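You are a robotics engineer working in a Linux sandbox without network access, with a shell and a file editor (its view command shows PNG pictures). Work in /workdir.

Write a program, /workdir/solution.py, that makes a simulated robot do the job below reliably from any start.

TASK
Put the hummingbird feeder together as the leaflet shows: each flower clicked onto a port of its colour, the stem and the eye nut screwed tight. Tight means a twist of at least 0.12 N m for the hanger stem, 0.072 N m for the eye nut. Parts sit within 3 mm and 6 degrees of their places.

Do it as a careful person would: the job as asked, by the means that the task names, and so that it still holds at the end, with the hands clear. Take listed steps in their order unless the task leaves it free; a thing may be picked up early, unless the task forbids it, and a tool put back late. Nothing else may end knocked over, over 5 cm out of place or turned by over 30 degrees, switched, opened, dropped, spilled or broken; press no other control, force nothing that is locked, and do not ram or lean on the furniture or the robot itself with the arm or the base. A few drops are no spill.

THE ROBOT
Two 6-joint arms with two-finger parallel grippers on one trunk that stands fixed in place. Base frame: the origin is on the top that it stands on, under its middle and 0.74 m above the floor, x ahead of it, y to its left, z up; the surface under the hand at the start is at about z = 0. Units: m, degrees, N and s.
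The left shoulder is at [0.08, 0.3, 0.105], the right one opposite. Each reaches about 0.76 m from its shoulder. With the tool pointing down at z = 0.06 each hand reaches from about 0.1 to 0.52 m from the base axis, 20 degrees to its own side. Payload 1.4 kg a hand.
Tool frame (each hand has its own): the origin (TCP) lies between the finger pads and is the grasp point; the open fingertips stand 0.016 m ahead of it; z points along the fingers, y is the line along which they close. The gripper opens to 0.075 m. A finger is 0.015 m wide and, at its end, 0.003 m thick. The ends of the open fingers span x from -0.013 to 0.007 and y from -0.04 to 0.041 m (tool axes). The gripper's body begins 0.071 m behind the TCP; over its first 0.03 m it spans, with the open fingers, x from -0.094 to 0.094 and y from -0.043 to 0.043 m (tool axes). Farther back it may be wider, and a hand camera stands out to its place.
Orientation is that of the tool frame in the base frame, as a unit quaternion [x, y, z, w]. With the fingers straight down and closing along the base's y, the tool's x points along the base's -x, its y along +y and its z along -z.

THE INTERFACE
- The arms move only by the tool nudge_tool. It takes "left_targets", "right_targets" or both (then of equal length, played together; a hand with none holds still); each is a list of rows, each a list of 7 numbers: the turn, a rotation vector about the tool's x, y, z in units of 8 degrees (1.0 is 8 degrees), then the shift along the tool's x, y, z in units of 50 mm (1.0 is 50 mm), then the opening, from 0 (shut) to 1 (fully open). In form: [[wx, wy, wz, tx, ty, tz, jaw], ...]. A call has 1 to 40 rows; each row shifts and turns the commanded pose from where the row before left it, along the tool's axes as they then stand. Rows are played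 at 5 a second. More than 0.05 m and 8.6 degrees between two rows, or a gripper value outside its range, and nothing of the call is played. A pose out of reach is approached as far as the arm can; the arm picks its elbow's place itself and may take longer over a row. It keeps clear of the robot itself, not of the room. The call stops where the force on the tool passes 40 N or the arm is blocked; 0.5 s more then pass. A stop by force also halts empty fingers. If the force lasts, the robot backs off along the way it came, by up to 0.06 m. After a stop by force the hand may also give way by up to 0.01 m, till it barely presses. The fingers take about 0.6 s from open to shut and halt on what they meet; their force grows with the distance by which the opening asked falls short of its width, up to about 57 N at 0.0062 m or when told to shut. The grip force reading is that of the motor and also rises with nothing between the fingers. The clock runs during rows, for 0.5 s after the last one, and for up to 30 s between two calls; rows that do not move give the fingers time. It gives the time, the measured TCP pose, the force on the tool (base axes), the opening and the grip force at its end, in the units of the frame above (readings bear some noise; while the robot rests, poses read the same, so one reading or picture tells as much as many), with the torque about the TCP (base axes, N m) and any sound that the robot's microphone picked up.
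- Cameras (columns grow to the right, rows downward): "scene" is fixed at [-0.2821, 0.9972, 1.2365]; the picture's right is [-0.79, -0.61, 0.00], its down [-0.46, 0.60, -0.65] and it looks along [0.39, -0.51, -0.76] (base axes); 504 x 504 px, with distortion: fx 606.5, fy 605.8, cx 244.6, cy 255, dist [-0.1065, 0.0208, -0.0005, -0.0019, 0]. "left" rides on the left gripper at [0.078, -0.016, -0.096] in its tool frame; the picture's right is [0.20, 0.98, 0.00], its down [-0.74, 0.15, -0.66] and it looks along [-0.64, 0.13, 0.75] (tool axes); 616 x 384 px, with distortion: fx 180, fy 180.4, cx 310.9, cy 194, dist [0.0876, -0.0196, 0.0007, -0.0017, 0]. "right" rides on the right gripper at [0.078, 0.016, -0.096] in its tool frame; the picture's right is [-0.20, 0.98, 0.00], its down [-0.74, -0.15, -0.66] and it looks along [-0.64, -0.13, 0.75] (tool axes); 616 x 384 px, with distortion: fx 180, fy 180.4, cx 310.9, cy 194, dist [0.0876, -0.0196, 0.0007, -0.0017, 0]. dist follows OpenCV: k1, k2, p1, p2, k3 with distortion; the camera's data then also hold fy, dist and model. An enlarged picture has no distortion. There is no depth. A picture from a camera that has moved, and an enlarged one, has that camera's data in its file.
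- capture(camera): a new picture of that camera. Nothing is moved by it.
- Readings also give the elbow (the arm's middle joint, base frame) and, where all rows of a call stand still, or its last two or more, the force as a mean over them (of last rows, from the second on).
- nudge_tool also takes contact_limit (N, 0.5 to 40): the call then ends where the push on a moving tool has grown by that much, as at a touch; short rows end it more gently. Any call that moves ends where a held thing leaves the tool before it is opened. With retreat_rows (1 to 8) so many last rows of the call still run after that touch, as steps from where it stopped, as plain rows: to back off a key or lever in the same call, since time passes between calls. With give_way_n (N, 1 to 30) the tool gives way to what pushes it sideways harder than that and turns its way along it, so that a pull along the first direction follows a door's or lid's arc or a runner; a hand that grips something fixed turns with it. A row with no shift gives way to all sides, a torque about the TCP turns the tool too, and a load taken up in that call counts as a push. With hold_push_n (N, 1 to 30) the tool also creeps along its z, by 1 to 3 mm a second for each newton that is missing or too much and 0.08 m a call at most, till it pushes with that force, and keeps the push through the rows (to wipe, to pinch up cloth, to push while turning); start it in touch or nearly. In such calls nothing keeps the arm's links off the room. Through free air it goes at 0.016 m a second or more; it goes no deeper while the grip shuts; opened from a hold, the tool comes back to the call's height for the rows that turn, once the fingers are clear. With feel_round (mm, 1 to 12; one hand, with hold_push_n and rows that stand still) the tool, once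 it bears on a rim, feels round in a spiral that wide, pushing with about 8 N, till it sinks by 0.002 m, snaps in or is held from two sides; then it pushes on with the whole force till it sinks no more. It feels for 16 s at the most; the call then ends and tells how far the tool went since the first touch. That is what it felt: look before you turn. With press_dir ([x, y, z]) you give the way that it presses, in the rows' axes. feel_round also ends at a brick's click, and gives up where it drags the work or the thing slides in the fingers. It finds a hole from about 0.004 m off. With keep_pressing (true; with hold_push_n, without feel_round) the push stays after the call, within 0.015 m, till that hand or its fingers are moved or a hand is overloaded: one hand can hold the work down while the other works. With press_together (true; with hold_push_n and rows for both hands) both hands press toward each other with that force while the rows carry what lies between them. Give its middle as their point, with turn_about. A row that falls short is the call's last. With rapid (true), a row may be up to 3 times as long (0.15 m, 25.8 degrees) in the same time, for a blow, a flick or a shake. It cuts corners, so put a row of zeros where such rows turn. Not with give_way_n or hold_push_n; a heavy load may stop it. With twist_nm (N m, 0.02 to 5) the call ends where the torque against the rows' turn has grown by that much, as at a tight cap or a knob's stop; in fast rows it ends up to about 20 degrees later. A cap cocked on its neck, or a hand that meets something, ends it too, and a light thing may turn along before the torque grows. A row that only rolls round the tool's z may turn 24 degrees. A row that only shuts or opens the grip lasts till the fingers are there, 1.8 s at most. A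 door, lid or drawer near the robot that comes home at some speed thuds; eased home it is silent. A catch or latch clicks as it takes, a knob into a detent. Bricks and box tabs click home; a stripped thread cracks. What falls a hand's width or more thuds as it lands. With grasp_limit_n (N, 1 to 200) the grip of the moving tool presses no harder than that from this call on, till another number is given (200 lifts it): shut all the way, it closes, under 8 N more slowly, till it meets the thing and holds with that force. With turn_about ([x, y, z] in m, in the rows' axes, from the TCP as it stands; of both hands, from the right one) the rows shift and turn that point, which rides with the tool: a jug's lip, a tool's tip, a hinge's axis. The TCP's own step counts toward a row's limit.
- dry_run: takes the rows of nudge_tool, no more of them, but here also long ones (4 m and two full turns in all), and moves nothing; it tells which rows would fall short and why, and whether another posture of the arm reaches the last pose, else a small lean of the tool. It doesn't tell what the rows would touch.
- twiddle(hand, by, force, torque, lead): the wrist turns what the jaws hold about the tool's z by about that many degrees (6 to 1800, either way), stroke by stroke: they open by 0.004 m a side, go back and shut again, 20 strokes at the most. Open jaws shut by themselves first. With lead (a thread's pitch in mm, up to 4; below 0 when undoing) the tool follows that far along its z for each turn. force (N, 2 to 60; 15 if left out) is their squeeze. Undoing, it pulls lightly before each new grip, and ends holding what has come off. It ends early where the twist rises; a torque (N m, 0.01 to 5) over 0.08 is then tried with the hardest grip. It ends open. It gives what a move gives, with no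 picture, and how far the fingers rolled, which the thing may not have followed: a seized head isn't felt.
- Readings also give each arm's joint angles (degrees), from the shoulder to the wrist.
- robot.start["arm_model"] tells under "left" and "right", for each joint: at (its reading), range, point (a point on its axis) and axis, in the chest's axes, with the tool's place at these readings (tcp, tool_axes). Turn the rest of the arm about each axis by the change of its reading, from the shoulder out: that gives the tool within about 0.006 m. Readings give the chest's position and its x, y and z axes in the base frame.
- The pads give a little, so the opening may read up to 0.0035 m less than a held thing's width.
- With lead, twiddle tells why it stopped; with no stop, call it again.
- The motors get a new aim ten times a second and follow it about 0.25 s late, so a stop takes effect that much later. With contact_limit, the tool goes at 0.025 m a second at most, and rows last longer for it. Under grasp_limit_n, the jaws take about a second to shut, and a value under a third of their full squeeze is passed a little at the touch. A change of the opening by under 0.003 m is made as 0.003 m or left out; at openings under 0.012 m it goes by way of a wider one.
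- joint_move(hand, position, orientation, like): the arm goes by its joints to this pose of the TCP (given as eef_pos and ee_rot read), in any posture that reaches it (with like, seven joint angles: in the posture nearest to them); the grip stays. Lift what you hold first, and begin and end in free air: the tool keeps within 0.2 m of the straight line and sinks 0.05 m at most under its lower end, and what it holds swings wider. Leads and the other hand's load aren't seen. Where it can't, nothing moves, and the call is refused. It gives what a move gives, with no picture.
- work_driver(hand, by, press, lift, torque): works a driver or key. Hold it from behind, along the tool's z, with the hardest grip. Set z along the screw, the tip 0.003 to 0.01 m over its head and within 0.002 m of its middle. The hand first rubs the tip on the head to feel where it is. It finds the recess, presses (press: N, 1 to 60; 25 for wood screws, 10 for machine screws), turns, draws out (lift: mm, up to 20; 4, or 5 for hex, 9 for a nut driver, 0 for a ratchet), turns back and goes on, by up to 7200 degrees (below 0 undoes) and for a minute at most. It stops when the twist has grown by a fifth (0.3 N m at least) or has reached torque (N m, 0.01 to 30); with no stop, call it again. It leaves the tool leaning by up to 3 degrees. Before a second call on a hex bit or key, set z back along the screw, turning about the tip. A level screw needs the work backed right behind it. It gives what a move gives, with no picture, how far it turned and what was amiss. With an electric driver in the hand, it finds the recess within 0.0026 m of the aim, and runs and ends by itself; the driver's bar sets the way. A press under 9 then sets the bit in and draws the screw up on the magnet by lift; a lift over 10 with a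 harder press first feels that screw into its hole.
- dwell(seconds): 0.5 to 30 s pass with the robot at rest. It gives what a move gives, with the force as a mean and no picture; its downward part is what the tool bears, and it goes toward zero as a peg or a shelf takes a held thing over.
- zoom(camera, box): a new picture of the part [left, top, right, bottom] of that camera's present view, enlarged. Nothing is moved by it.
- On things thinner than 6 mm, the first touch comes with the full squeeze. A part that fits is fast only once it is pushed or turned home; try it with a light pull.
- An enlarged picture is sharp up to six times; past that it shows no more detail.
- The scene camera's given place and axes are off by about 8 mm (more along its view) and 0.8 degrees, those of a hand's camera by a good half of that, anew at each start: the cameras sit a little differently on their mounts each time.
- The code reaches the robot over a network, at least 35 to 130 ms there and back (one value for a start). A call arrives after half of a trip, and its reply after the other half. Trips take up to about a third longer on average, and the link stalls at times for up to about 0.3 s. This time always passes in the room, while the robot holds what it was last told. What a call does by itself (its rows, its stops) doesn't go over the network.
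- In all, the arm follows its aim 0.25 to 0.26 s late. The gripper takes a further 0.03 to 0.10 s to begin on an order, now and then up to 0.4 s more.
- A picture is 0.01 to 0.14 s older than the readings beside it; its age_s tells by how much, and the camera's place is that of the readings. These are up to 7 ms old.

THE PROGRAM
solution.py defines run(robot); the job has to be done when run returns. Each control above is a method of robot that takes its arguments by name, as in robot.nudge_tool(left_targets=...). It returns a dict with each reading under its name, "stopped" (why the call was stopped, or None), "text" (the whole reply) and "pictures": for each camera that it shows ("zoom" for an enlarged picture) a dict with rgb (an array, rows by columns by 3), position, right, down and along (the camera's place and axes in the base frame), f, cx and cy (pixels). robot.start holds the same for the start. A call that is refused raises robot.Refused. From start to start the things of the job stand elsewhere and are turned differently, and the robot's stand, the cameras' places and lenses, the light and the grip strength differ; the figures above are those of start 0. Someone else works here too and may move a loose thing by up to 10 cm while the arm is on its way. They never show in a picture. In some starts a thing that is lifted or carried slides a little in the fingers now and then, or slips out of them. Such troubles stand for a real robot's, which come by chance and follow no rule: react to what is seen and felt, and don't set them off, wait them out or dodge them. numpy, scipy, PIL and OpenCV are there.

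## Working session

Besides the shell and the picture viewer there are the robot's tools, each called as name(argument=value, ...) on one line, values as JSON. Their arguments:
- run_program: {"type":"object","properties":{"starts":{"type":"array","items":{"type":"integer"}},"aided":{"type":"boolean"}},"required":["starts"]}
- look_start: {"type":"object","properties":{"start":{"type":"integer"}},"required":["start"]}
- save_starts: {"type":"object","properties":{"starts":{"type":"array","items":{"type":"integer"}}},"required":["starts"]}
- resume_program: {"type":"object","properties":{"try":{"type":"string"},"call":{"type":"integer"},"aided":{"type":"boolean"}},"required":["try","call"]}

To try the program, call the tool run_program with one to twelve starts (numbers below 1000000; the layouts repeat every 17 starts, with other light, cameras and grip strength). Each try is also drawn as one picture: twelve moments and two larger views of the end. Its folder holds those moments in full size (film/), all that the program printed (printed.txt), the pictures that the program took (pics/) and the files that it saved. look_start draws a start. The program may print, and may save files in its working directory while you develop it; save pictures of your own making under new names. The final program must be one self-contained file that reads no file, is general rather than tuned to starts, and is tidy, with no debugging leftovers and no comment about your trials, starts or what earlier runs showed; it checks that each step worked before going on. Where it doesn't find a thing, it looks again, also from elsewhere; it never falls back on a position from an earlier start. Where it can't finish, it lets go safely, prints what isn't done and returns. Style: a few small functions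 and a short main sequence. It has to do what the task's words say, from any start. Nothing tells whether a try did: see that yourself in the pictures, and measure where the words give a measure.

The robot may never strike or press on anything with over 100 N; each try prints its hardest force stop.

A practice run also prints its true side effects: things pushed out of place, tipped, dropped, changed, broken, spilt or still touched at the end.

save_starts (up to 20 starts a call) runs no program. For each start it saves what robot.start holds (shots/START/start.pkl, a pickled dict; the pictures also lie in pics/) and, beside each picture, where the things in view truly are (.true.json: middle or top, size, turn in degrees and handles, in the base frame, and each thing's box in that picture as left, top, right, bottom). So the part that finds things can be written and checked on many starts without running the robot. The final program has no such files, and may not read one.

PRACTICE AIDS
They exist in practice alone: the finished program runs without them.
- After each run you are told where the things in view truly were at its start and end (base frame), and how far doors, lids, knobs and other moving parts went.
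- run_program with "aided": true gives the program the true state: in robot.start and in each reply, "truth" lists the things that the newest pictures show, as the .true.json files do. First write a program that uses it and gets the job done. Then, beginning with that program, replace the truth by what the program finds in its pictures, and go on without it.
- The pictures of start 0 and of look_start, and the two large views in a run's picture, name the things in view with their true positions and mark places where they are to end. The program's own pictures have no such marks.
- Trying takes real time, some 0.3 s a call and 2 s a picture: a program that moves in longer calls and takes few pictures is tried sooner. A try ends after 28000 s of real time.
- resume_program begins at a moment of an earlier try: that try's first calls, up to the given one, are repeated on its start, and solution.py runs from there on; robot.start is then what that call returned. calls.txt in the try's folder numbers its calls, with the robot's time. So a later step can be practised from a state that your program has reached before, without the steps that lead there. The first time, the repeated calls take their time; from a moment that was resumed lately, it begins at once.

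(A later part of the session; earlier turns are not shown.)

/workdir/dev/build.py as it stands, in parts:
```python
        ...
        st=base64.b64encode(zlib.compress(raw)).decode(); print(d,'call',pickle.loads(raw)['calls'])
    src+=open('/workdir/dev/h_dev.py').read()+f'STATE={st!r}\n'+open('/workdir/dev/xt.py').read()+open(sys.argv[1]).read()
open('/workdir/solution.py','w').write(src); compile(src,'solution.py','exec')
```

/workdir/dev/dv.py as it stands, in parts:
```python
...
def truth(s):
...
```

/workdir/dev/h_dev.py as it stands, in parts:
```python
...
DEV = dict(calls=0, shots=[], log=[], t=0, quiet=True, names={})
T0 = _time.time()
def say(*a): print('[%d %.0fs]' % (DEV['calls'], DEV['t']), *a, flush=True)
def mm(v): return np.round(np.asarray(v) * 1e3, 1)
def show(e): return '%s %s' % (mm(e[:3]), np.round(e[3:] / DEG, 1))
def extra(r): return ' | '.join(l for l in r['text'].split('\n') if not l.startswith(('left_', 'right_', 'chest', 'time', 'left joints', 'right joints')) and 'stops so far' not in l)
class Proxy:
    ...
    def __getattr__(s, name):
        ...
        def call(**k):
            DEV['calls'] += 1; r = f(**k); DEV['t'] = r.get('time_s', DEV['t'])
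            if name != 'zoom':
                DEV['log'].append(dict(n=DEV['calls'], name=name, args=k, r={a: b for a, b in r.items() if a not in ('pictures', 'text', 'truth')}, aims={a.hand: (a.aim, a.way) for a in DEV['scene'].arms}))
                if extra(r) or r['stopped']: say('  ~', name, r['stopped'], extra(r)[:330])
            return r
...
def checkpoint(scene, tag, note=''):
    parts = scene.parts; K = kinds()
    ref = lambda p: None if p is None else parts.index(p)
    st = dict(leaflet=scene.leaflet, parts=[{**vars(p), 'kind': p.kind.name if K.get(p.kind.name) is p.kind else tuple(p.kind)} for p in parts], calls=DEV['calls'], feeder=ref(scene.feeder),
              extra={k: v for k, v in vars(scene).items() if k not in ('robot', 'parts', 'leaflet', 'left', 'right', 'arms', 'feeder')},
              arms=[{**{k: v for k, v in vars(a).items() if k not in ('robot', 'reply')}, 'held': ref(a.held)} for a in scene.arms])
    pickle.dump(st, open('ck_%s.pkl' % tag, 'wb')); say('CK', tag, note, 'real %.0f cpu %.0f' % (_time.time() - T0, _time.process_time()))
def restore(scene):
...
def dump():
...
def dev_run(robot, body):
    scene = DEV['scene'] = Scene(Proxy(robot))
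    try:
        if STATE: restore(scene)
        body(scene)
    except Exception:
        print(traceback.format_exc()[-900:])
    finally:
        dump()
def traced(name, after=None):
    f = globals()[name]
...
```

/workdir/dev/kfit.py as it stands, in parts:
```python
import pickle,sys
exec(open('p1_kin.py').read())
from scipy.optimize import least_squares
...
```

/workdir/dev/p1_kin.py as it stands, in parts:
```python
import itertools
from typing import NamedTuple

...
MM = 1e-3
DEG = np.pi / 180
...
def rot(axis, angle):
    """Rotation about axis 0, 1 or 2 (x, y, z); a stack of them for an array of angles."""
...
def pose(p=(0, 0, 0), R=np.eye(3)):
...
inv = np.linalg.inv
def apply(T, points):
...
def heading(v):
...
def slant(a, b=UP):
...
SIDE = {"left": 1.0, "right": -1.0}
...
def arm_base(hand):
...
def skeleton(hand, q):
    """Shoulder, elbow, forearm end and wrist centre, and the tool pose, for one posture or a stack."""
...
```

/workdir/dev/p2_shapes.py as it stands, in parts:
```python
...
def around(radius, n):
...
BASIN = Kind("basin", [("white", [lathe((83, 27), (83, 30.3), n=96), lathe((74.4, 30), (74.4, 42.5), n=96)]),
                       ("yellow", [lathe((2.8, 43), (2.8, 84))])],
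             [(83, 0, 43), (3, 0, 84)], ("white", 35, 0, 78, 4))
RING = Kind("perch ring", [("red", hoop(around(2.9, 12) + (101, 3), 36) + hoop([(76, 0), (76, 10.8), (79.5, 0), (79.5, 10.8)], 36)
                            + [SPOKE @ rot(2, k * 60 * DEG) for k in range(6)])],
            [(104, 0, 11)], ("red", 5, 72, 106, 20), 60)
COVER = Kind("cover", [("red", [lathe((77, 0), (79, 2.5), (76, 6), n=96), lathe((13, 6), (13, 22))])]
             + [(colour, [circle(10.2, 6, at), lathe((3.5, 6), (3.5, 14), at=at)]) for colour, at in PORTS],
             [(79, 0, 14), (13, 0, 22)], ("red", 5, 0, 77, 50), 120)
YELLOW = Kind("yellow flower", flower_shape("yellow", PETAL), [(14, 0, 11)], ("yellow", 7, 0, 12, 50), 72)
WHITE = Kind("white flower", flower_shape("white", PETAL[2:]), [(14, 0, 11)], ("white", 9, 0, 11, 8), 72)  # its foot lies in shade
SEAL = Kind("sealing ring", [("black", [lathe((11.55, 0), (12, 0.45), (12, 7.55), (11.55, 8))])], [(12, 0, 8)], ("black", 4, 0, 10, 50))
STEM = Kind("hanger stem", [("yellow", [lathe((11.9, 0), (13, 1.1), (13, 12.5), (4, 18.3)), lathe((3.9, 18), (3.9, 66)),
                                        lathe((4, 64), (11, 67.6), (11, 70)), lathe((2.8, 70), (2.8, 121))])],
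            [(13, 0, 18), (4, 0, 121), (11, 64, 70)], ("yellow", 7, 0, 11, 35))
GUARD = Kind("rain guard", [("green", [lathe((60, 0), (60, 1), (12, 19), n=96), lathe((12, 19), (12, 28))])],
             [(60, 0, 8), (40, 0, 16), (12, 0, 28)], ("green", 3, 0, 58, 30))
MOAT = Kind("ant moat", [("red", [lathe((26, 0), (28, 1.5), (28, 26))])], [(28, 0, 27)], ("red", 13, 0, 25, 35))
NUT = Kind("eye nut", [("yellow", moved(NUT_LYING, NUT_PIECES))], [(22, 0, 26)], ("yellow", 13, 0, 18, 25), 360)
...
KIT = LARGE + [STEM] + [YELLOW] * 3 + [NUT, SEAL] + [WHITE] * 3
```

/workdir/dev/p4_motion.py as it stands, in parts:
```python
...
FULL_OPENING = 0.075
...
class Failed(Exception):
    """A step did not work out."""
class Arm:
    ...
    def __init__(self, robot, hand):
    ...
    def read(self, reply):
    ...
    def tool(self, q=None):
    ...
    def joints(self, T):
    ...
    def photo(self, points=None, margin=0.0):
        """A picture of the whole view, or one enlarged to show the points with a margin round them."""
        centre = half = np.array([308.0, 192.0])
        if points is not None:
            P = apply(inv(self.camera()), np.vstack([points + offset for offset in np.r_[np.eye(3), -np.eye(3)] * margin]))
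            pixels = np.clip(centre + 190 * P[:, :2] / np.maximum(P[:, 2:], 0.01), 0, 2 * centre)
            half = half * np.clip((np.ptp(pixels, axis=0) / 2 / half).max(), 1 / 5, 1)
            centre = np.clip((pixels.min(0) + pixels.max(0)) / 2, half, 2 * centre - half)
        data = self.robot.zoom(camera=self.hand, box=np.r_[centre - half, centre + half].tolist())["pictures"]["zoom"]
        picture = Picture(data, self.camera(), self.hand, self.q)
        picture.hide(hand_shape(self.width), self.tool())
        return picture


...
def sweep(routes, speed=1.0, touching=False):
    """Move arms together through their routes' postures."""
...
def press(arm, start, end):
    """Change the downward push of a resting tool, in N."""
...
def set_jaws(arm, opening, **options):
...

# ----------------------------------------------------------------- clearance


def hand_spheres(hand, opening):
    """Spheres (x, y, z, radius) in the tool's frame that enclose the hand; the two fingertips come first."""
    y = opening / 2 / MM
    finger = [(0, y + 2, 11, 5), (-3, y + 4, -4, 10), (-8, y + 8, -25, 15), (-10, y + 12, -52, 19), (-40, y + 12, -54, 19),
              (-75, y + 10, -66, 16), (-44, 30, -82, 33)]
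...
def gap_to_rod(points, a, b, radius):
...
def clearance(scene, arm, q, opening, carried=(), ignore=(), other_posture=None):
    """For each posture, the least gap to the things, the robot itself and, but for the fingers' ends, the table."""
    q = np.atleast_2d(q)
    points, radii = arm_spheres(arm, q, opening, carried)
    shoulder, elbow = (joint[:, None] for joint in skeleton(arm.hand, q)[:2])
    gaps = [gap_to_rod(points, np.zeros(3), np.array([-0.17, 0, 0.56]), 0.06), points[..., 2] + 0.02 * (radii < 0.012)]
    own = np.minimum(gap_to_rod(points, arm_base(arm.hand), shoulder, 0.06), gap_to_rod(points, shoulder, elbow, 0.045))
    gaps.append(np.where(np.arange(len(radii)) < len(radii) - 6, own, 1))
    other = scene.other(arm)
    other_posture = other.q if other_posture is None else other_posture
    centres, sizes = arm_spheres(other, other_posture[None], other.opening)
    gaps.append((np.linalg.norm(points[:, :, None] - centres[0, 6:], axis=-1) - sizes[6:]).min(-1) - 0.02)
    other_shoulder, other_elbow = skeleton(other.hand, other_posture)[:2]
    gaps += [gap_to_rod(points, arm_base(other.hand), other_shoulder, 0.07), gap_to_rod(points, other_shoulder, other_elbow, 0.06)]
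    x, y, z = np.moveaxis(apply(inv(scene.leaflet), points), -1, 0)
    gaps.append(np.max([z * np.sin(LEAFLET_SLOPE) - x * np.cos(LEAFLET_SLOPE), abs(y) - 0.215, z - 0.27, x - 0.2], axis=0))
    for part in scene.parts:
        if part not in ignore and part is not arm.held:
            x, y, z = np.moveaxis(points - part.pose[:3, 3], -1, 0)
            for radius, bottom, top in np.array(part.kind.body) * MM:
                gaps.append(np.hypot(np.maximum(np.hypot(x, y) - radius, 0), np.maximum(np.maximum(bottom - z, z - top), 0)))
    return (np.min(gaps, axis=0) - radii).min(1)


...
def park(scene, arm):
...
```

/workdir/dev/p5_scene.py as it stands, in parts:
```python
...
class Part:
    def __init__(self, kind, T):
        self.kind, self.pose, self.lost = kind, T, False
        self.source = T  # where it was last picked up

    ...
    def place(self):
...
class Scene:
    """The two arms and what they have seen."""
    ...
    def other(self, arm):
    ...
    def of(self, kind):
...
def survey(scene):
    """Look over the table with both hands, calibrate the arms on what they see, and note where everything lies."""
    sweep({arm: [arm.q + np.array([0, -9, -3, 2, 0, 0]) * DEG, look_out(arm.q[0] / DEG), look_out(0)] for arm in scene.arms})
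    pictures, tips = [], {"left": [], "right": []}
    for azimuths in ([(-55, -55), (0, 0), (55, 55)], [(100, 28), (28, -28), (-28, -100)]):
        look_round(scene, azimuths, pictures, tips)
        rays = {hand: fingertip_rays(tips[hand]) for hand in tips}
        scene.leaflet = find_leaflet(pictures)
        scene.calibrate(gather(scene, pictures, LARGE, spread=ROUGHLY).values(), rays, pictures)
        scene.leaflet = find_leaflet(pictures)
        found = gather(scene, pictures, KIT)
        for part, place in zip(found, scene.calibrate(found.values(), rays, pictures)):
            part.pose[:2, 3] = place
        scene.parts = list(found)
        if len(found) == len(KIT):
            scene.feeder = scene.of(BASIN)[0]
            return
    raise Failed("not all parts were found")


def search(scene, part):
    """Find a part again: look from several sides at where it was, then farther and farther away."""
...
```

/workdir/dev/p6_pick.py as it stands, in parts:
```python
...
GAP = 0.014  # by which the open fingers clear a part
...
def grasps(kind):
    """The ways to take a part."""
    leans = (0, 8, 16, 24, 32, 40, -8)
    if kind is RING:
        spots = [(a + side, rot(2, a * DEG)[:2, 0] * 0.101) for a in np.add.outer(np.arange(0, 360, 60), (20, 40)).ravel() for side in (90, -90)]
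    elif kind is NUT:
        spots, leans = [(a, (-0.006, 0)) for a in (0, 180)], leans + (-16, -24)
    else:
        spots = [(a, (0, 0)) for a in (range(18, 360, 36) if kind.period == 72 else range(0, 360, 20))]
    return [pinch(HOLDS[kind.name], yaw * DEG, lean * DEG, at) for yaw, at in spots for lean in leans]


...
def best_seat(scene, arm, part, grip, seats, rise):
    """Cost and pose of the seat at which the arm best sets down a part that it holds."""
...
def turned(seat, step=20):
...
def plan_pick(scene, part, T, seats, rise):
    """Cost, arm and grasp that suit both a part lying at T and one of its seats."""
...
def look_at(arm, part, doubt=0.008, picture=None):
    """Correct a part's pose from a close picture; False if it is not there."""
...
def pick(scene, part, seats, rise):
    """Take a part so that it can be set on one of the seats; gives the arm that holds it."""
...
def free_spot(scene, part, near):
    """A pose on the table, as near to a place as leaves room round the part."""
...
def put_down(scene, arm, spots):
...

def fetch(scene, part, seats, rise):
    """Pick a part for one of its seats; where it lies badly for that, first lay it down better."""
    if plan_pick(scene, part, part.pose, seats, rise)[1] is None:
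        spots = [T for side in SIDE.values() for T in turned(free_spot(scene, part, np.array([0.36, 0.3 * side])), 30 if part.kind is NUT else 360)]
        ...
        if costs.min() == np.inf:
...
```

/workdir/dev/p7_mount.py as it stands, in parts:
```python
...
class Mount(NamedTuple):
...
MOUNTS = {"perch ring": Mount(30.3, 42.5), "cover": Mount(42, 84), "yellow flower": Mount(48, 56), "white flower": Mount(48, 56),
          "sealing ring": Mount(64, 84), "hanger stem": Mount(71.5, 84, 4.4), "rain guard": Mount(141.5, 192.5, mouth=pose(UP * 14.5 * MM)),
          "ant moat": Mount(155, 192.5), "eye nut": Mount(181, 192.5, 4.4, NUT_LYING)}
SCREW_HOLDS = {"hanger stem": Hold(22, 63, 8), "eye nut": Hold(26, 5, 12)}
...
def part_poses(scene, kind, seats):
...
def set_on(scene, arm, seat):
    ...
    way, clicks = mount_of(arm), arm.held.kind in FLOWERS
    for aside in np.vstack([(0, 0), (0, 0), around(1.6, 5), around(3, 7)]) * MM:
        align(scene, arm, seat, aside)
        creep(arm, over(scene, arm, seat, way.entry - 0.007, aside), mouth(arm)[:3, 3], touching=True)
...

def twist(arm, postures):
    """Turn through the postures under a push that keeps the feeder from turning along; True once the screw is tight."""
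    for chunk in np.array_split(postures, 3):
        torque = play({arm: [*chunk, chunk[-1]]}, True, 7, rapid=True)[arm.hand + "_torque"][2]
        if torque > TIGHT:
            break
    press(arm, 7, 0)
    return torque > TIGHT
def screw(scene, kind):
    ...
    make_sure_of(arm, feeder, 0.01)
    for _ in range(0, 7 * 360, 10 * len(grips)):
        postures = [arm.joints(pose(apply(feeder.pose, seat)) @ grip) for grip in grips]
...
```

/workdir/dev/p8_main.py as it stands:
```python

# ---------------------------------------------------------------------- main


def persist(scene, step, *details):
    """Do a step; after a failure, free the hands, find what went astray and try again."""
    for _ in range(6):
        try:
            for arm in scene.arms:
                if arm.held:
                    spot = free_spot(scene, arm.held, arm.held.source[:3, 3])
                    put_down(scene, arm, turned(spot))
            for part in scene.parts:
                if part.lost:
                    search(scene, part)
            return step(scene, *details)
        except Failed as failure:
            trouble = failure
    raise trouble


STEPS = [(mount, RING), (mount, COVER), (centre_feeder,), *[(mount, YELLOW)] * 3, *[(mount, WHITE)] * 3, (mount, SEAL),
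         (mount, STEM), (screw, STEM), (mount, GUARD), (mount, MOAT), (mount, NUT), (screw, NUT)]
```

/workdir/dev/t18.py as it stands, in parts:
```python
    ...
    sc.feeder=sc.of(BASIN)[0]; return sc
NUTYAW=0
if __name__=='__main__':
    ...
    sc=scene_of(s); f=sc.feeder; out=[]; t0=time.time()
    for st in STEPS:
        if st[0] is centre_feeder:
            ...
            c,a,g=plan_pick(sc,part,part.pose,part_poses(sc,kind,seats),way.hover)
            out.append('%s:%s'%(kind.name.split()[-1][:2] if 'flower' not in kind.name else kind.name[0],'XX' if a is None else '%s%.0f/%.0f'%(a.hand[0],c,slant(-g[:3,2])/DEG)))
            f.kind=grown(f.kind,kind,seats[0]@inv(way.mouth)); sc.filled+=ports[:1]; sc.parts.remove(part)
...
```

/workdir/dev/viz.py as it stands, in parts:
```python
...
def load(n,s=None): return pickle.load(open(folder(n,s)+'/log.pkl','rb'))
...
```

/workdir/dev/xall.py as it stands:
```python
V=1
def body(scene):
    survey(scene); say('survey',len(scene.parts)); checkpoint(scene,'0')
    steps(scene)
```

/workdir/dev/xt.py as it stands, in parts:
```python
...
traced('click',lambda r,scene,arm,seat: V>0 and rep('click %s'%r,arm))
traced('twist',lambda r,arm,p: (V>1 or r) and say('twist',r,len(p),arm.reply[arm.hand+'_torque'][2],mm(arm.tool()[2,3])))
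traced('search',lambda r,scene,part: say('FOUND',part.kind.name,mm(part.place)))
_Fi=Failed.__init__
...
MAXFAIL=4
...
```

View /tmp/a.png

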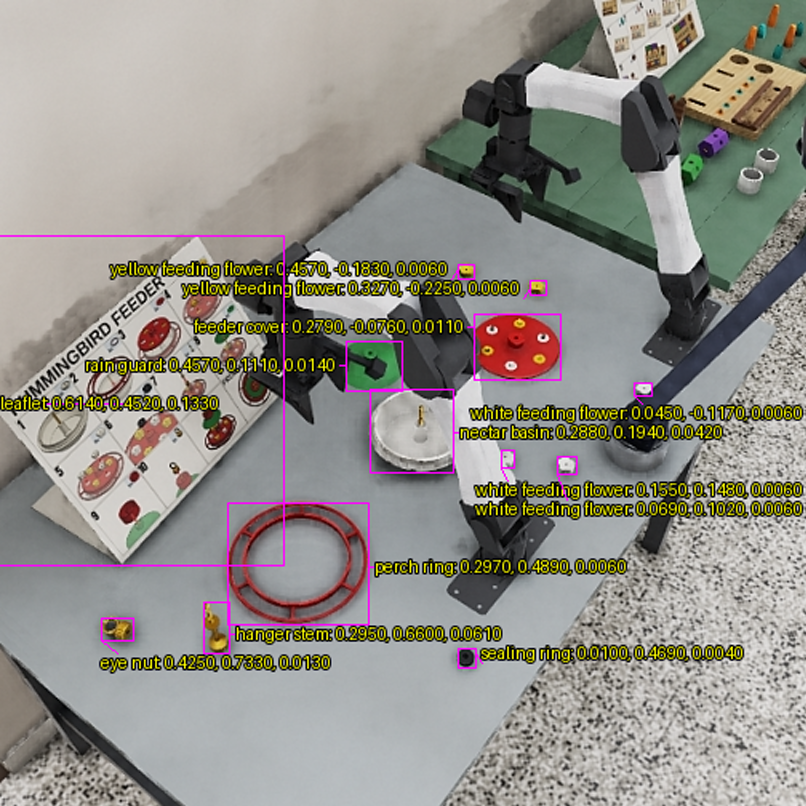

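```bash
cd /workdir/dev; python3 - <<'E'
s=open('p4_motion.py').read()
s=s.replace('''# ----------------------------------------------------------------- clearance

''','''# ----------------------------------------------------------------- clearance

# The place and enclosing cylinders of the trunk's foot and of each arm's, and the two ends of the trunk's pole.
FEET = [(np.zeros(3), [(53, 0, 45), (42, 0, 75), (32, 0, 125)])] + [(arm_base(hand), [(37, 0, 70), (50, 70, 135)]) for hand in SIDE]
POLE = np.array([[0.01, 0, 0.1], [-0.17, 0, 0.56]])

''')
s=s.replace('''    gaps = [gap_to_rod(points, np.zeros(3), np.array([-0.17, 0, 0.56]), 0.06), points[..., 2] + 0.02 * (radii < 0.012)]
    own = np.minimum(gap_to_rod(points, arm_base(arm.hand), shoulder, 0.06), gap_to_rod(points, shoulder, elbow, 0.045))
    gaps.append(np.where(np.arange(len(radii)) < len(radii) - 6, own, 1))
''','''    gaps = [gap_to_rod(points, *POLE, 0.03), points[..., 2] + 0.02 * (radii < 0.012),
            np.where(np.arange(len(radii)) < len(radii) - 6, gap_to_rod(points, shoulder, elbow, 0.038), 1)]
''')
s=s.replace('''    other_shoulder, other_elbow = skeleton(other.hand, other_posture)[:2]
    gaps += [gap_to_rod(points, arm_base(other.hand), other_shoulder, 0.07), gap_to_rod(points, other_shoulder, other_elbow, 0.06)]
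''','''    gaps.append(gap_to_rod(points, *skeleton(other.hand, other_posture)[:2], 0.05))
''')
s=s.replace('''    for part in scene.parts:
        if part not in ignore and part is not arm.held:
            x, y, z = np.moveaxis(points - part.pose[:3, 3], -1, 0)
            for radius, bottom, top in np.array(part.kind.body) * MM:
                gaps.append(np.hypot(np.maximum(np.hypot(x, y) - radius, 0), np.maximum(np.maximum(bottom - z, z - top), 0)))
''','''    for place, body in FEET + [(part.place, part.kind.body) for part in scene.parts if part not in ignore and part is not arm.held]:
        x, y, z = np.moveaxis(points - place, -1, 0)
        for radius, bottom, top in np.array(body) * MM:
            gaps.append(np.hypot(np.maximum(np.hypot(x, y) - radius, 0), np.maximum(np.maximum(bottom - z, z - top), 0)))
''')
open('p4_motion.py','w').write(s)
s=open('p6_pick.py').read()
s=s.replace("leans = (0, 8, 16, 24, 32, 40, -8)","leans = range(-24, 41, 8)").replace("spots, leans = [(a, (-0.006, 0)) for a in (0, 180)], leans + (-16, -24)","spots = [(a, (-0.006, 0)) for a in (0, 180)]").replace("    leans = range(-24, 41, 8)\n","").replace("for lean in leans]","for lean in range(-24, 41, 8)]")
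open('p6_pick.py','w').write(s)
E
export OMP_NUM_THREADS=1; (python3 t18.py 0 1 2 3 4 5 6 7 8 > /tmp/o1 & python3 t18.py 9 10 11 12 13 14 15 16 > /tmp/o2; wait); cat /tmp/o1 /tmp/o2; python3 -c "
from dv import *
print([ (t['centre'],t['yaw']) for t in truth(10) if t['name']=='eye nut'])
import pickle; D=pickle.load(open('/workdir/runs/022_start10/dev.pkl','rb'))
print([heading(f[2][:,0])/DEG for s in D['shots'] for f in s['fits'] if f[0]=='eye nut'][:2])"
```

```text
0 2s ri:l0/0 co:l2/0 move[0.25 0.02]0 y:r0/0 y:r1/0 y:r6/40 w:l1/8 w:r0/0 w:r0/0 ri:l0/0 st:l2/16 <l18> gu:l3/24 mo:r3/24 nu:XX <l14>
1 3s ri:r0/0 co:r0/0 move[0.24 0.02]1 y:r0/0 y:r0/0 y:r4/32 w:r5/8 w:r2/0 w:r3/24 ri:l0/0 st:l2/16 <l18> gu:r4/24 mo:r3/24 nu:XX <l14>
2 2s ri:l0/0 co:r1/8 y:r0/0 y:r0/0 y:r0/0 w:r0/0 w:r4/24 w:r3/16 ri:l0/0 st:l2/16 <l18> gu:r4/32 mo:r4/32 nu:l7/24 <l14>
3 2s ri:r0/0 co:r1/0 move[0.24 0.02]1 y:r0/0 y:r0/0 y:r7/40 w:r0/0 w:r4/32 w:r2/8 ri:l2/0 st:l2/16 <l18> gu:r4/32 mo:r3/24 nu:l8/32 <l14>
4 3s ri:r0/0 co:r0/0 move[0.26 0.02]1 y:r2/0 y:r0/0 y:r2/16 w:r0/0 w:r0/0 w:r4/32 ri:l0/0 st:l2/16 <l18> gu:r4/24 mo:r3/24 nu:r10/24 <l14>
5 2s ri:l0/0 co:l0/0 move[0.25 0.08]0 y:r0/0 y:r0/0 w:r1/8 w:r1/0 w:r1/0 ri:l2/16 st:l2/8 <l18> gu:l4/24 mo:l3/24 nu:l9/40 <l14>
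6 2s ri:l1/0 co:r0/0 move[0.24 0.02]1 y:r5/32 y:r0/0 y:r0/0 w:r2/0 w:r0/0 w:r0/0 st:l2/16 <l18> gu:r4/24 mo:r4/32 nu:l8/16 <l14>
7 2s ri:l0/0 co:r0/0 move[0.26 0.02]1 y:r0/0 y:r0/0 y:r0/0 w:r4/24 w:r0/0 w:r0/0 ri:l1/0 st:l2/16 <l18> gu:r4/24 mo:r3/24 nu:l7/8 <l14>
8 2s ri:l0/0 co:l0/0 move[0.24 0.02]0 y:r5/32 y:r4/24 w:l2/8 w:l0/0 w:r3/24 st:l2/16 <l18> gu:l6/40 mo:r3/24 nu:l8/32 <l14>
9 2s ri:r0/0 co:r0/0 move[0.24 0.02]1 y:r0/0 y:r0/0 y:r2/16 w:r0/0 w:r0/0 w:r0/0 ri:l0/0 st:l2/16 <l18> gu:r4/24 mo:r3/24 nu:l6/8 <l14>
10 2s ri:l0/0 co:l0/0 move[0.24 0.02]0 y:r0/0 y:r0/0 y:r0/0 w:r1/0 w:r0/0 w:r0/0 ri:l0/0 st:l4/32 <l18> gu:l3/24 mo:r4/24 nu:l6/8 <l14>
11 2s ri:l0/0 co:r0/0 move[0.24 0.02]1 y:r0/0 y:r2/16 w:r0/0 w:r0/0 w:r0/0 ri:l0/0 st:l2/16 <l18> gu:r4/24 mo:r4/24 nu:l8/32 <l14>
12 2s ri:l0/0 co:r1/8 y:r0/0 y:r0/0 y:r4/24 w:r0/0 w:r1/0 w:r3/24 ri:l2/0 st:l2/16 <l16> gu:r4/24 mo:r3/24 nu:l9/24 <l12>
13 2s ri:r1/0 co:r0/0 move[0.24 0.02]1 y:r0/0 y:r0/0 y:r0/0 w:r5/8 w:r0/0 w:r2/16 ri:r4/0 st:l2/16 <l18> gu:r5/32 mo:r3/24 nu:l6/24 <l14>
14 2s ri:l0/0 co:l0/0 move[0.23 0.02]0 y:r0/0 w:l1/0 w:r1/0 w:r4/0 ri:l4/32 st:l2/16 <l18> gu:l3/24 mo:r3/24 nu:l7/24 <l14>
15 3s ri:l0/0 co:r0/0 move[0.24 0.02]1 y:r0/0 y:r0/0 y:r0/0 w:r0/0 w:r0/0 w:r1/0 ri:l2/0 st:l2/16 <l18> gu:r4/24 mo:r3/24 nu:l10/24 <l14>
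16 2s ri:r0/0 co:r0/0 move[0.24 0.02]1 y:r0/0 y:r0/0 y:r0/0 w:r3/16 w:r1/0 ri:l0/0 st:l2/16 <l18> gu:r4/24 mo:r3/24 nu:l8/24 <l14>
[([0.26, 0.6, 0.013], 61.0)]
[np.float64(-28.649470056132866), np.float64(-28.705089596051923)]
```

```bash
cd /workdir/dev; grep -h "FAILED" ../runs/021*/printed.txt | cut -d' ' -f3- | sort | uniq -c; python3 - <<'E'
s=open('p4_motion.py').read()
s=s.replace('''            pixels = np.clip(centre + 190 * P[:, :2] / np.maximum(P[:, 2:], 0.01), 0, 2 * centre)
''','''            pixels = 190 * P[:, :2] / np.maximum(P[:, 2:], 0.01)
            shown = (abs(pixels) < 1.1 * centre).all(1)
            pixels = centre + pixels[shown | ~shown.any()]
''')
open('p4_motion.py','w').write(s)

s=open('p7_mount.py').read()
s=s.replace('''    for aside in np.vstack([(0, 0), (0, 0), around(1.6, 5), around(3, 7)]) * MM:
''','''    for tap in range(16):
        aside = 0.8 * MM * np.sqrt(tap) * rot(2, 2.4 * tap)[:2, 0]
''')
s=s.replace('Mount(155, 192.5)','Mount(155.5, 192.5)').replace('Mount(181, 192.5','Mount(181.5, 192.5').replace('UP * 14.5 * MM','UP * 14 * MM')
s=s.replace('''def twist(arm, postures):''','''def twist(arm, postures, push):''').replace("True, 7, rapid=True)","True, push, rapid=True)").replace("press(arm, 7, 0)","press(arm, push, 0)")
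a=s.index("    for _ in range(0, 7 * 360"); 
s=s[:a]+'''    tight = False
    for turns in np.arange(0, 7, (len(grips) - 1) / 36):
        postures = [arm.joints(pose(apply(feeder.pose, seat)) @ grip) for grip in grips]
        sweep({arm: postures[:1]}, 0.3)
        set_jaws(arm, 0, grasp_limit_n=200)
        if not -4.5 < arm.width / MM - hold.width < 3:
            break
        expected, tight = tight or turns > 3, twist(arm, postures, 5 if turns < 5 else 8)
        if tight and expected:
            return set_jaws(arm, FULL_OPENING)
        set_jaws(arm, hold.width * MM + GAP)
        sweep({arm: postures[::-1]})
        look_at(arm, feeder, 0.006)
    set_jaws(arm, FULL_OPENING)
    raise Failed("the %s does not come tight" % kind.name)
'''
open('p7_mount.py','w').write(s)

s=open('p6_pick.py').read()
a=s.index("def fetch(")
s=s[:a]+'''def handy_spot(scene, arm, part):
    return free_spot(scene, part, arm_base(arm.hand) + (0.28, 0, 0))


def fetch(scene, part, seats, rise):
    """Pick a part for one of its seats; where it lies badly for that, first lay it down better."""
    if plan_pick(scene, part, part.pose, seats, rise)[1] is None:
        spots = [T for arm in scene.arms for T in turned(handy_spot(scene, arm, part), 30 if part.kind is NUT else 360)]
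        costs = np.array([plan_pick(scene, part, T, seats, rise)[0] for T in spots])
        if costs.min() == np.inf:
            raise Failed("no way to bring the " + part.kind.name)
        spots = [U for T, cost in zip(spots, costs) if cost < costs.min() + 3 for U in turned(T, part.kind.period or 20)]
        put_down(scene, pick(scene, part, spots, 0.03), spots)
    return pick(scene, part, seats, rise)
'''
open('p6_pick.py','w').write(s)

s=open('p5_scene.py').read()
s=s.replace('''        if len(found) == len(KIT):
            scene.feeder = scene.of(BASIN)[0]
            return
    raise Failed("not all parts were found")
''','''        if len(found) == len(KIT):
            break
    for kind in KIT:
        if len(scene.of(kind)) < KIT.count(kind):
            scene.parts.append(Part(kind, pose(), lost=True))
    scene.feeder = scene.of(BASIN)[0]
''').replace('''    def __init__(self, kind, T):
        self.kind, self.pose, self.lost = kind, T, False''','''    def __init__(self, kind, T, lost=False):
        self.kind, self.pose, self.lost = kind, T, lost''')
open('p5_scene.py','w').write(s)

open('p8_main.py','w').write('''

# ---------------------------------------------------------------------- main


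def free_hands(scene):
    """Lay down whatever is held, near the arm's middle or where it came from."""
    for arm in scene.arms:
        if arm.held is scene.feeder:
            put_down(scene, arm, turned(free_spot(scene, arm.held, arm.tool()[:3, 3])))
        elif arm.held:
            put_down(scene, arm, turned(handy_spot(scene, arm, arm.held)) + turned(free_spot(scene, arm.held, arm.held.source[:3, 3])))


def persist(scene, step, *details):
    """Do a step; after a failure, free the hands, find what went astray and try again."""
    for _ in range(6):
        try:
            free_hands(scene)
            for part in scene.parts:
                if part.lost:
                    search(scene, part)
            return step(scene, *details)
        except Failed as failure:
            trouble = failure
    raise trouble


def withdraw(scene):
    for arm in scene.arms:
        park(scene, arm)


STEPS = [(mount, RING), (mount, COVER), (centre_feeder,), *[(mount, YELLOW)] * 3, *[(mount, WHITE)] * 3, (mount, SEAL),
         (mount, STEM), (screw, STEM), (mount, GUARD), (mount, MOAT), (mount, NUT), (screw, NUT), (withdraw,)]


def run(robot):
    scene, steps = Scene(robot), list(STEPS)
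    try:
        survey(scene)
        while steps:
            persist(scene, *steps[0])
            steps.pop(0)
        print("The feeder is put together.")
    except (Failed, robot.Refused) as failure:
        print("Stopped: %s. Not done: %s." % (failure, ", ".join(step.__name__ + " " + kind[0].name for step, *kind in steps if kind)))
        with contextlib.suppress(Failed, robot.Refused):
            free_hands(scene)
            withdraw(scene)
''')
s=open('p1_kin.py').read().replace("import itertools\n","import contextlib\nimport itertools\n"); open('p1_kin.py','w').write(s)
s=open('t18.py').read().replace("NUTYAW=0","NUTYAW=-90").replace("""            out.append('%s:%s'""","""            if a is None:
                import dv
                def fake(scene,part,seats,rise):
                    c,a,g=plan_pick(scene,part,part.pose,seats,rise); out.append('(relay %s %.0f)'%(a and a.hand,c)); return a,g
                def fput(scene,ag,spots): part.pose=best_seat(scene,ag[0],part,inv(ag[1]),spots,.03)[1]
                dv.pick,dv.put_down=fake,fput; fetch(sc,part,part_poses(sc,kind,seats),way.hover)
            out.append('%s:%s'""")
open('t18.py','w').write(s)
E
export OMP_NUM_THREADS=1; (python3 t18.py 0 1 2 3 4 5 6 7 8 > /tmp/o1 & python3 t18.py 9 10 11 12 13 14 15 16 > /tmp/o2; wait); cat /tmp/o1 /tmp/o2 | sed 's/ ri.*mo:/ mo:/'
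```

```text
      6 FAILED: out of the left arm's reach
      3 FAILED: out of the right arm's reach
      1 FAILED: the sealing ring is not where it was
      1 FAILED: the white flower does not go onTraceback (most recent call last):
  File "/workdir/dev/t18.py", line 25, in <module>
    elif sc.of(st[1]):
               ~~^^^
IndexError: tuple index out of range
Traceback (most recent call last):
  File "/workdir/dev/t18.py", line 25, in <module>
    elif sc.of(st[1]):
               ~~^^^
IndexError: tuple index out of range
```

```bash
cd /workdir/dev; sed -i 's/for st in STEPS:/for st in STEPS[:-1]:/' t18.py; export OMP_NUM_THREADS=1; (python3 t18.py 0 1 2 3 4 5 6 7 8 > /tmp/o1 & python3 t18.py 9 10 11 12 13 14 15 16 > /tmp/o2; wait); cat /tmp/o1 /tmp/o2 | sed 's/ ri.*mo:/ mo:/'; grep -B5 -A12 "sealing ring is not" ../runs/021*/printed.txt | cut -c1-170; grep -h '~' ../runs/021*/printed.txt | cut -d'~' -f2 | sed 's/[0-9.]\+/N/g' | cut -c1-150| sort | uniq -c | sort -rn | head
```

```text
0 4s mo:r3/24 (relay left 6) (relay left 6) nu:XX <l14>
1 3s mo:r3/24 nu:r10/32 <l14>
2 2s mo:r4/32 nu:l6/16 <l14>
3 2s mo:r3/24 nu:l7/24 <l14>
4 3s mo:r3/24 nu:l8/24 <l14>
5 4s mo:l3/24 (relay left 6) (relay left 6) nu:XX <l14>
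6 2s mo:r4/32 nu:l14/24 <l14>
7 2s mo:r3/24 nu:l8/16 <l14>
8 3s mo:r3/24 (relay left 4) (relay left 8) nu:XX <l14>
9 2s mo:r3/24 nu:l7/24 <l14>
10 2s mo:r4/24 nu:l7/24 <l14>
11 3s mo:r4/24 (relay left 2) (relay left 6) nu:XX <l14>
12 2s mo:r3/24 nu:l7/24 <l12>
13 3s mo:r3/24 nu:l8/32 <l14>
14 2s mo:r3/24 nu:l6/8 <l14>
15 3s mo:r3/24 nu:l8/24 <l14>
16 2s mo:r3/24 nu:l10/24 <l14>
../runs/021_start12/printed.txt-[478 616s]   ~ nudge_tool None heard: snap
../runs/021_start12/printed.txt-[479 618s] click True [-4.2 -0.7  1.1] tilt [ 2.3 -0.5] F [-1.5, -2.4, 3.7]
../runs/021_start12/printed.txt-[479 618s] seated [-4.2 -0.7  1.1] tilt [ 2.3 -0.5] F [-1.5, -2.4, 3.7]
../runs/021_start12/printed.txt-[482 621s] CK 9 mount white flower
../runs/021_start12/printed.txt-[485 627s] look sealing ring False [264.9 478.6   0. ] tilt [0. 0.]
../runs/021_start12/printed.txt:[485 627s] FAILED: the sealing ring is not where it was
../runs/021_start12/printed.txt-[487 630s] FOUND sealing ring [292.6 549.   -0. ]
../runs/021_start12/printed.txt-[500 648s] bring left [-58.  29. -19. -10.  -0. -14.] lean 1 w 21.9
../runs/021_start12/printed.txt-[514 663s] aligned [0. 0.] [ 0.2 -0.7 21.3] tilt [-0.4 -0.2] F [0.2, 0.1, 2.0]
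../runs/021_start12/printed.txt-[515 664s] tap [ 0.4 -0.2 14.9] tilt [-0.1 -0.3] F [-0.7, -0.3, 1.4]
../runs/021_start12/printed.txt-[516 666s] seated [ 0.2 -1.8 -0.4] tilt [-0.1  0.3] F [1.3, -0.9, 5.5]
../runs/021_start12/printed.txt-[519 670s] CK 10 mount sealing ring
../runs/021_start12/printed.txt-[530 685s] bring left [-55.  16. -15. -15.   0.   4.] lean 15 w 20.7
../runs/021_start12/printed.txt-[537 692s] aligned [0. 0.] [-0.2 -0.2 13.4] tilt [ 0.2 -0.2] F [-0.4, -0.4, 0.3]
../runs/021_start12/printed.txt-[538 694s] tap [-0.3 -0.2  5.9] tilt [ 0.3 -0.3] F [-1.7, 1.1, 1.8]
../runs/021_start12/printed.txt-[539 695s] seated [ 0.2 -0.   5.9] tilt [-0.3  0.3] F [2.2, -3.8, 3.3]
../runs/021_start12/printed.txt-[542 698s] CK 11 mount hanger stem
../runs/021_start12/printed.txt-[622 854s] twist True 18 0.11 151.1
    348  nudge_tool None stops so far: N, the hardest at N N
     13  nudge_tool None heard: snap
      6  nudge_tool None left hand out of reach, approached as far as the arm can: row N (row N: joint N at its end (N is at the shoulder); short by N m and N
      4  nudge_tool None heard: snap | stops so far: N, the hardest at N N
      4 
      1  nudge_tool stopped in row N (right hand): the force on the tool passed its limit at N N (the readings are from after the stop); the commanded pose is
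```

```bash
cd /workdir/dev; python3 - <<'E'
s=open('h_dev.py').read()
s=s.replace("def say(*a): print('[%d %.0fs]' % (DEV['calls'], DEV['t']), *a, flush=True)",
"""def say(*a):
    with open('log.txt', 'a') as f: print('[%d %.0fs]' % (DEV['calls'], DEV['t']), *a, file=f)""")
s=s.replace("DEV['t'] = r.get('time_s', DEV['t'])","DEV['t'] = r.get('time_s', DEV['t'])\n            if DEV['t'] > MAXT: raise RuntimeError('too long')")
s=s.replace("if extra(r) or r['stopped']: say('  ~', name, r['stopped'], extra(r)[:330])","if extra(r) or r['stopped']: say('  ~', name, r['stopped'], extra(r)[:400])")
s=s.replace("""        print(traceback.format_exc()[-900:])""","""        say(traceback.format_exc()[-1500:]); print(traceback.format_exc()[-200:])""")
s=s.replace("""    finally:
        dump()""","""    finally:
        import resource; print('last CK', DEV.get('ck'), 'fails', DEV.get('fails', 0), 'real %.0f cpu %.0f rss %d' % (_time.time() - T0, _time.process_time(), resource.getrusage(0).ru_maxrss / 1024))
        dump()""")
s=s.replace("pickle.dump(st, open('ck_%s.pkl' % tag, 'wb'));","pickle.dump(st, open('ck_%s.pkl' % tag, 'wb')); DEV['ck'] = tag; dump();")
s=s.replace("T0 = _time.time()","T0 = _time.time(); MAXT = 1500")
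open('h_dev.py','w').write(s)
s=open('xt.py').read()
s=s.replace("lambda r,arm,p: (V>1 or r) and say('twist',r,len(p),","lambda r,arm,p,push: (V>1 or r) and say('twist',r,len(p),[l['r'][arm.hand+'_torque'][2] for l in DEV['log'][-4:-1]],")
s=s.replace("traced('search',","traced('pick',lambda r,scene,part,*a: say('picked',part.kind.name,r.hand,mm(part.source[:2,3]),'lean %.0f'%(slant(-r.tool()[:3,2])/DEG)))\ntraced('put_down',lambda r,*a: say('put down'))\ntraced('search',")
open('xt.py','w').write(s)
open('xall.py','w').write('''V=2; MAXFAIL=6
def body(scene):
    survey(scene); say('survey',[(p.kind.name[:6],*np.int32(p.place[:2]*1e3).tolist()) for p in scene.parts]); checkpoint(scene,'0')
    steps(scene)
''')
E
cat t8.py | head -30; /usr/bin/time -v python3 t8.py 2>&1 | egrep "Maximum res|Elapsed|Error" ; python3 build.py xall.py
```

```text
from t2 import *
import dv
class Fake:
    def __init__(s,L): s.start=L[0]['r']
for s in map(int,sys.argv[2:]):
    tr=truth(s); t0=time.time(); L=load(sys.argv[1],s); scene=Scene(Fake(L))
    def sweep(*a,**k): pass
    def look_round(scene,az,pictures,tips):
        if pictures: raise Failed('again')
        for e in L:
            if 'pic' in e and abs(e['q'][0])<80*DEG:
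                arm=scene.left if e['hand']=='left' else scene.right; arm.read(e['r']); p=Picture(e['pic'],arm.camera(),arm.hand,arm.q)
                (tips[arm.hand] if e['tag']=='tips' else pictures).append(p)
    dv.sweep,dv.look_round=sweep,look_round
    try: survey(scene)
    except Failed as e: print('FAILED',e)
    D=[]
    for p in scene.parts:
        c=apply(p.pose,[.0065,0,0]) if p.kind is NUT else p.place
        cand=[t for t in tr if NAME.get(t['name']) is p.kind]
        t=min(cand,key=lambda t:apart(t['centre'],c)) if cand else None
        D.append((c[:2]-t['centre'][:2])*1e3 if t else [np.nan]*2)
        if t and p.kind.period in(60,120,360): print(p.kind.name,'yaw',round(wrapped(heading(p.pose[:,0])/DEG-t['yaw'],p.kind.period)),end='; ')
    D=np.array(D); m=np.nanmedian(D,0); t=[t for t in tr if t['name']=='leaflet'][0]
    print('\n',s,'t %.0f'%(time.time()-t0),len(D),'mean',m,' '.join('%s:%.0f'%(p.kind.name[:4],np.linalg.norm(d-m)) for p,d in zip(scene.parts,D)),'leaf',(apply(scene.leaflet,[.0965,0,0])[:2]-t['centre'][:2])*1e3-m,round(heading(scene.leaflet[:,0])/DEG-t['yaw']-90))
```

```bash
cd /workdir/dev; ls ../runs | head -30 | tr '\n' ' '; echo 'import resource; print(resource.getrusage(0).ru_maxrss/1024)' >> t8.py; sed -i 's/ if pictures: raise Failed(.again.)/ if pictures: return/' t8.py; time python3 t8.py 8 1 0 2>&1 | tail -8 | cut -c1-260
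```

```text
002_start0 003_start0 004_start12 005_start12 006_start12 007_start2 007_start5 007_start9 008_start0 008_start1 008_start3 008_start4 008_start6 008_start7 009_start12 010_start12 011_start12 012_start1 012_start4 012_start9 013_start12 014_start12 015_start12 016_start12 017_start12 018_start12 019_start12 020_start12 021_start10 021_start12 cover yaw 30; perch ring yaw 30; eye nut yaw -91; 
 1 t 18 14 mean [ 2.8 -4.8] cove:1 basi:3 perc:4 rain:0 ant :3 hang:5 yell:1 yell:2 yell:4 eye :3 seal:5 whit:3 whit:1 whit:3 leaf [-0.02  2.87] 0
cover yaw 30; perch ring yaw 30; eye nut yaw -90; 
 0 t 39 14 mean [ 0.91 -2.17] cove:2 basi:1 perc:1 rain:1 ant :2 hang:2 yell:4 yell:3 yell:4 eye :2 whit:2 whit:3 whit:2 seal:467 leaf [-3.37  1.62] 1
171.09375
real	0m57.390s
user	0m58.929s
sys	0m0.964s
```

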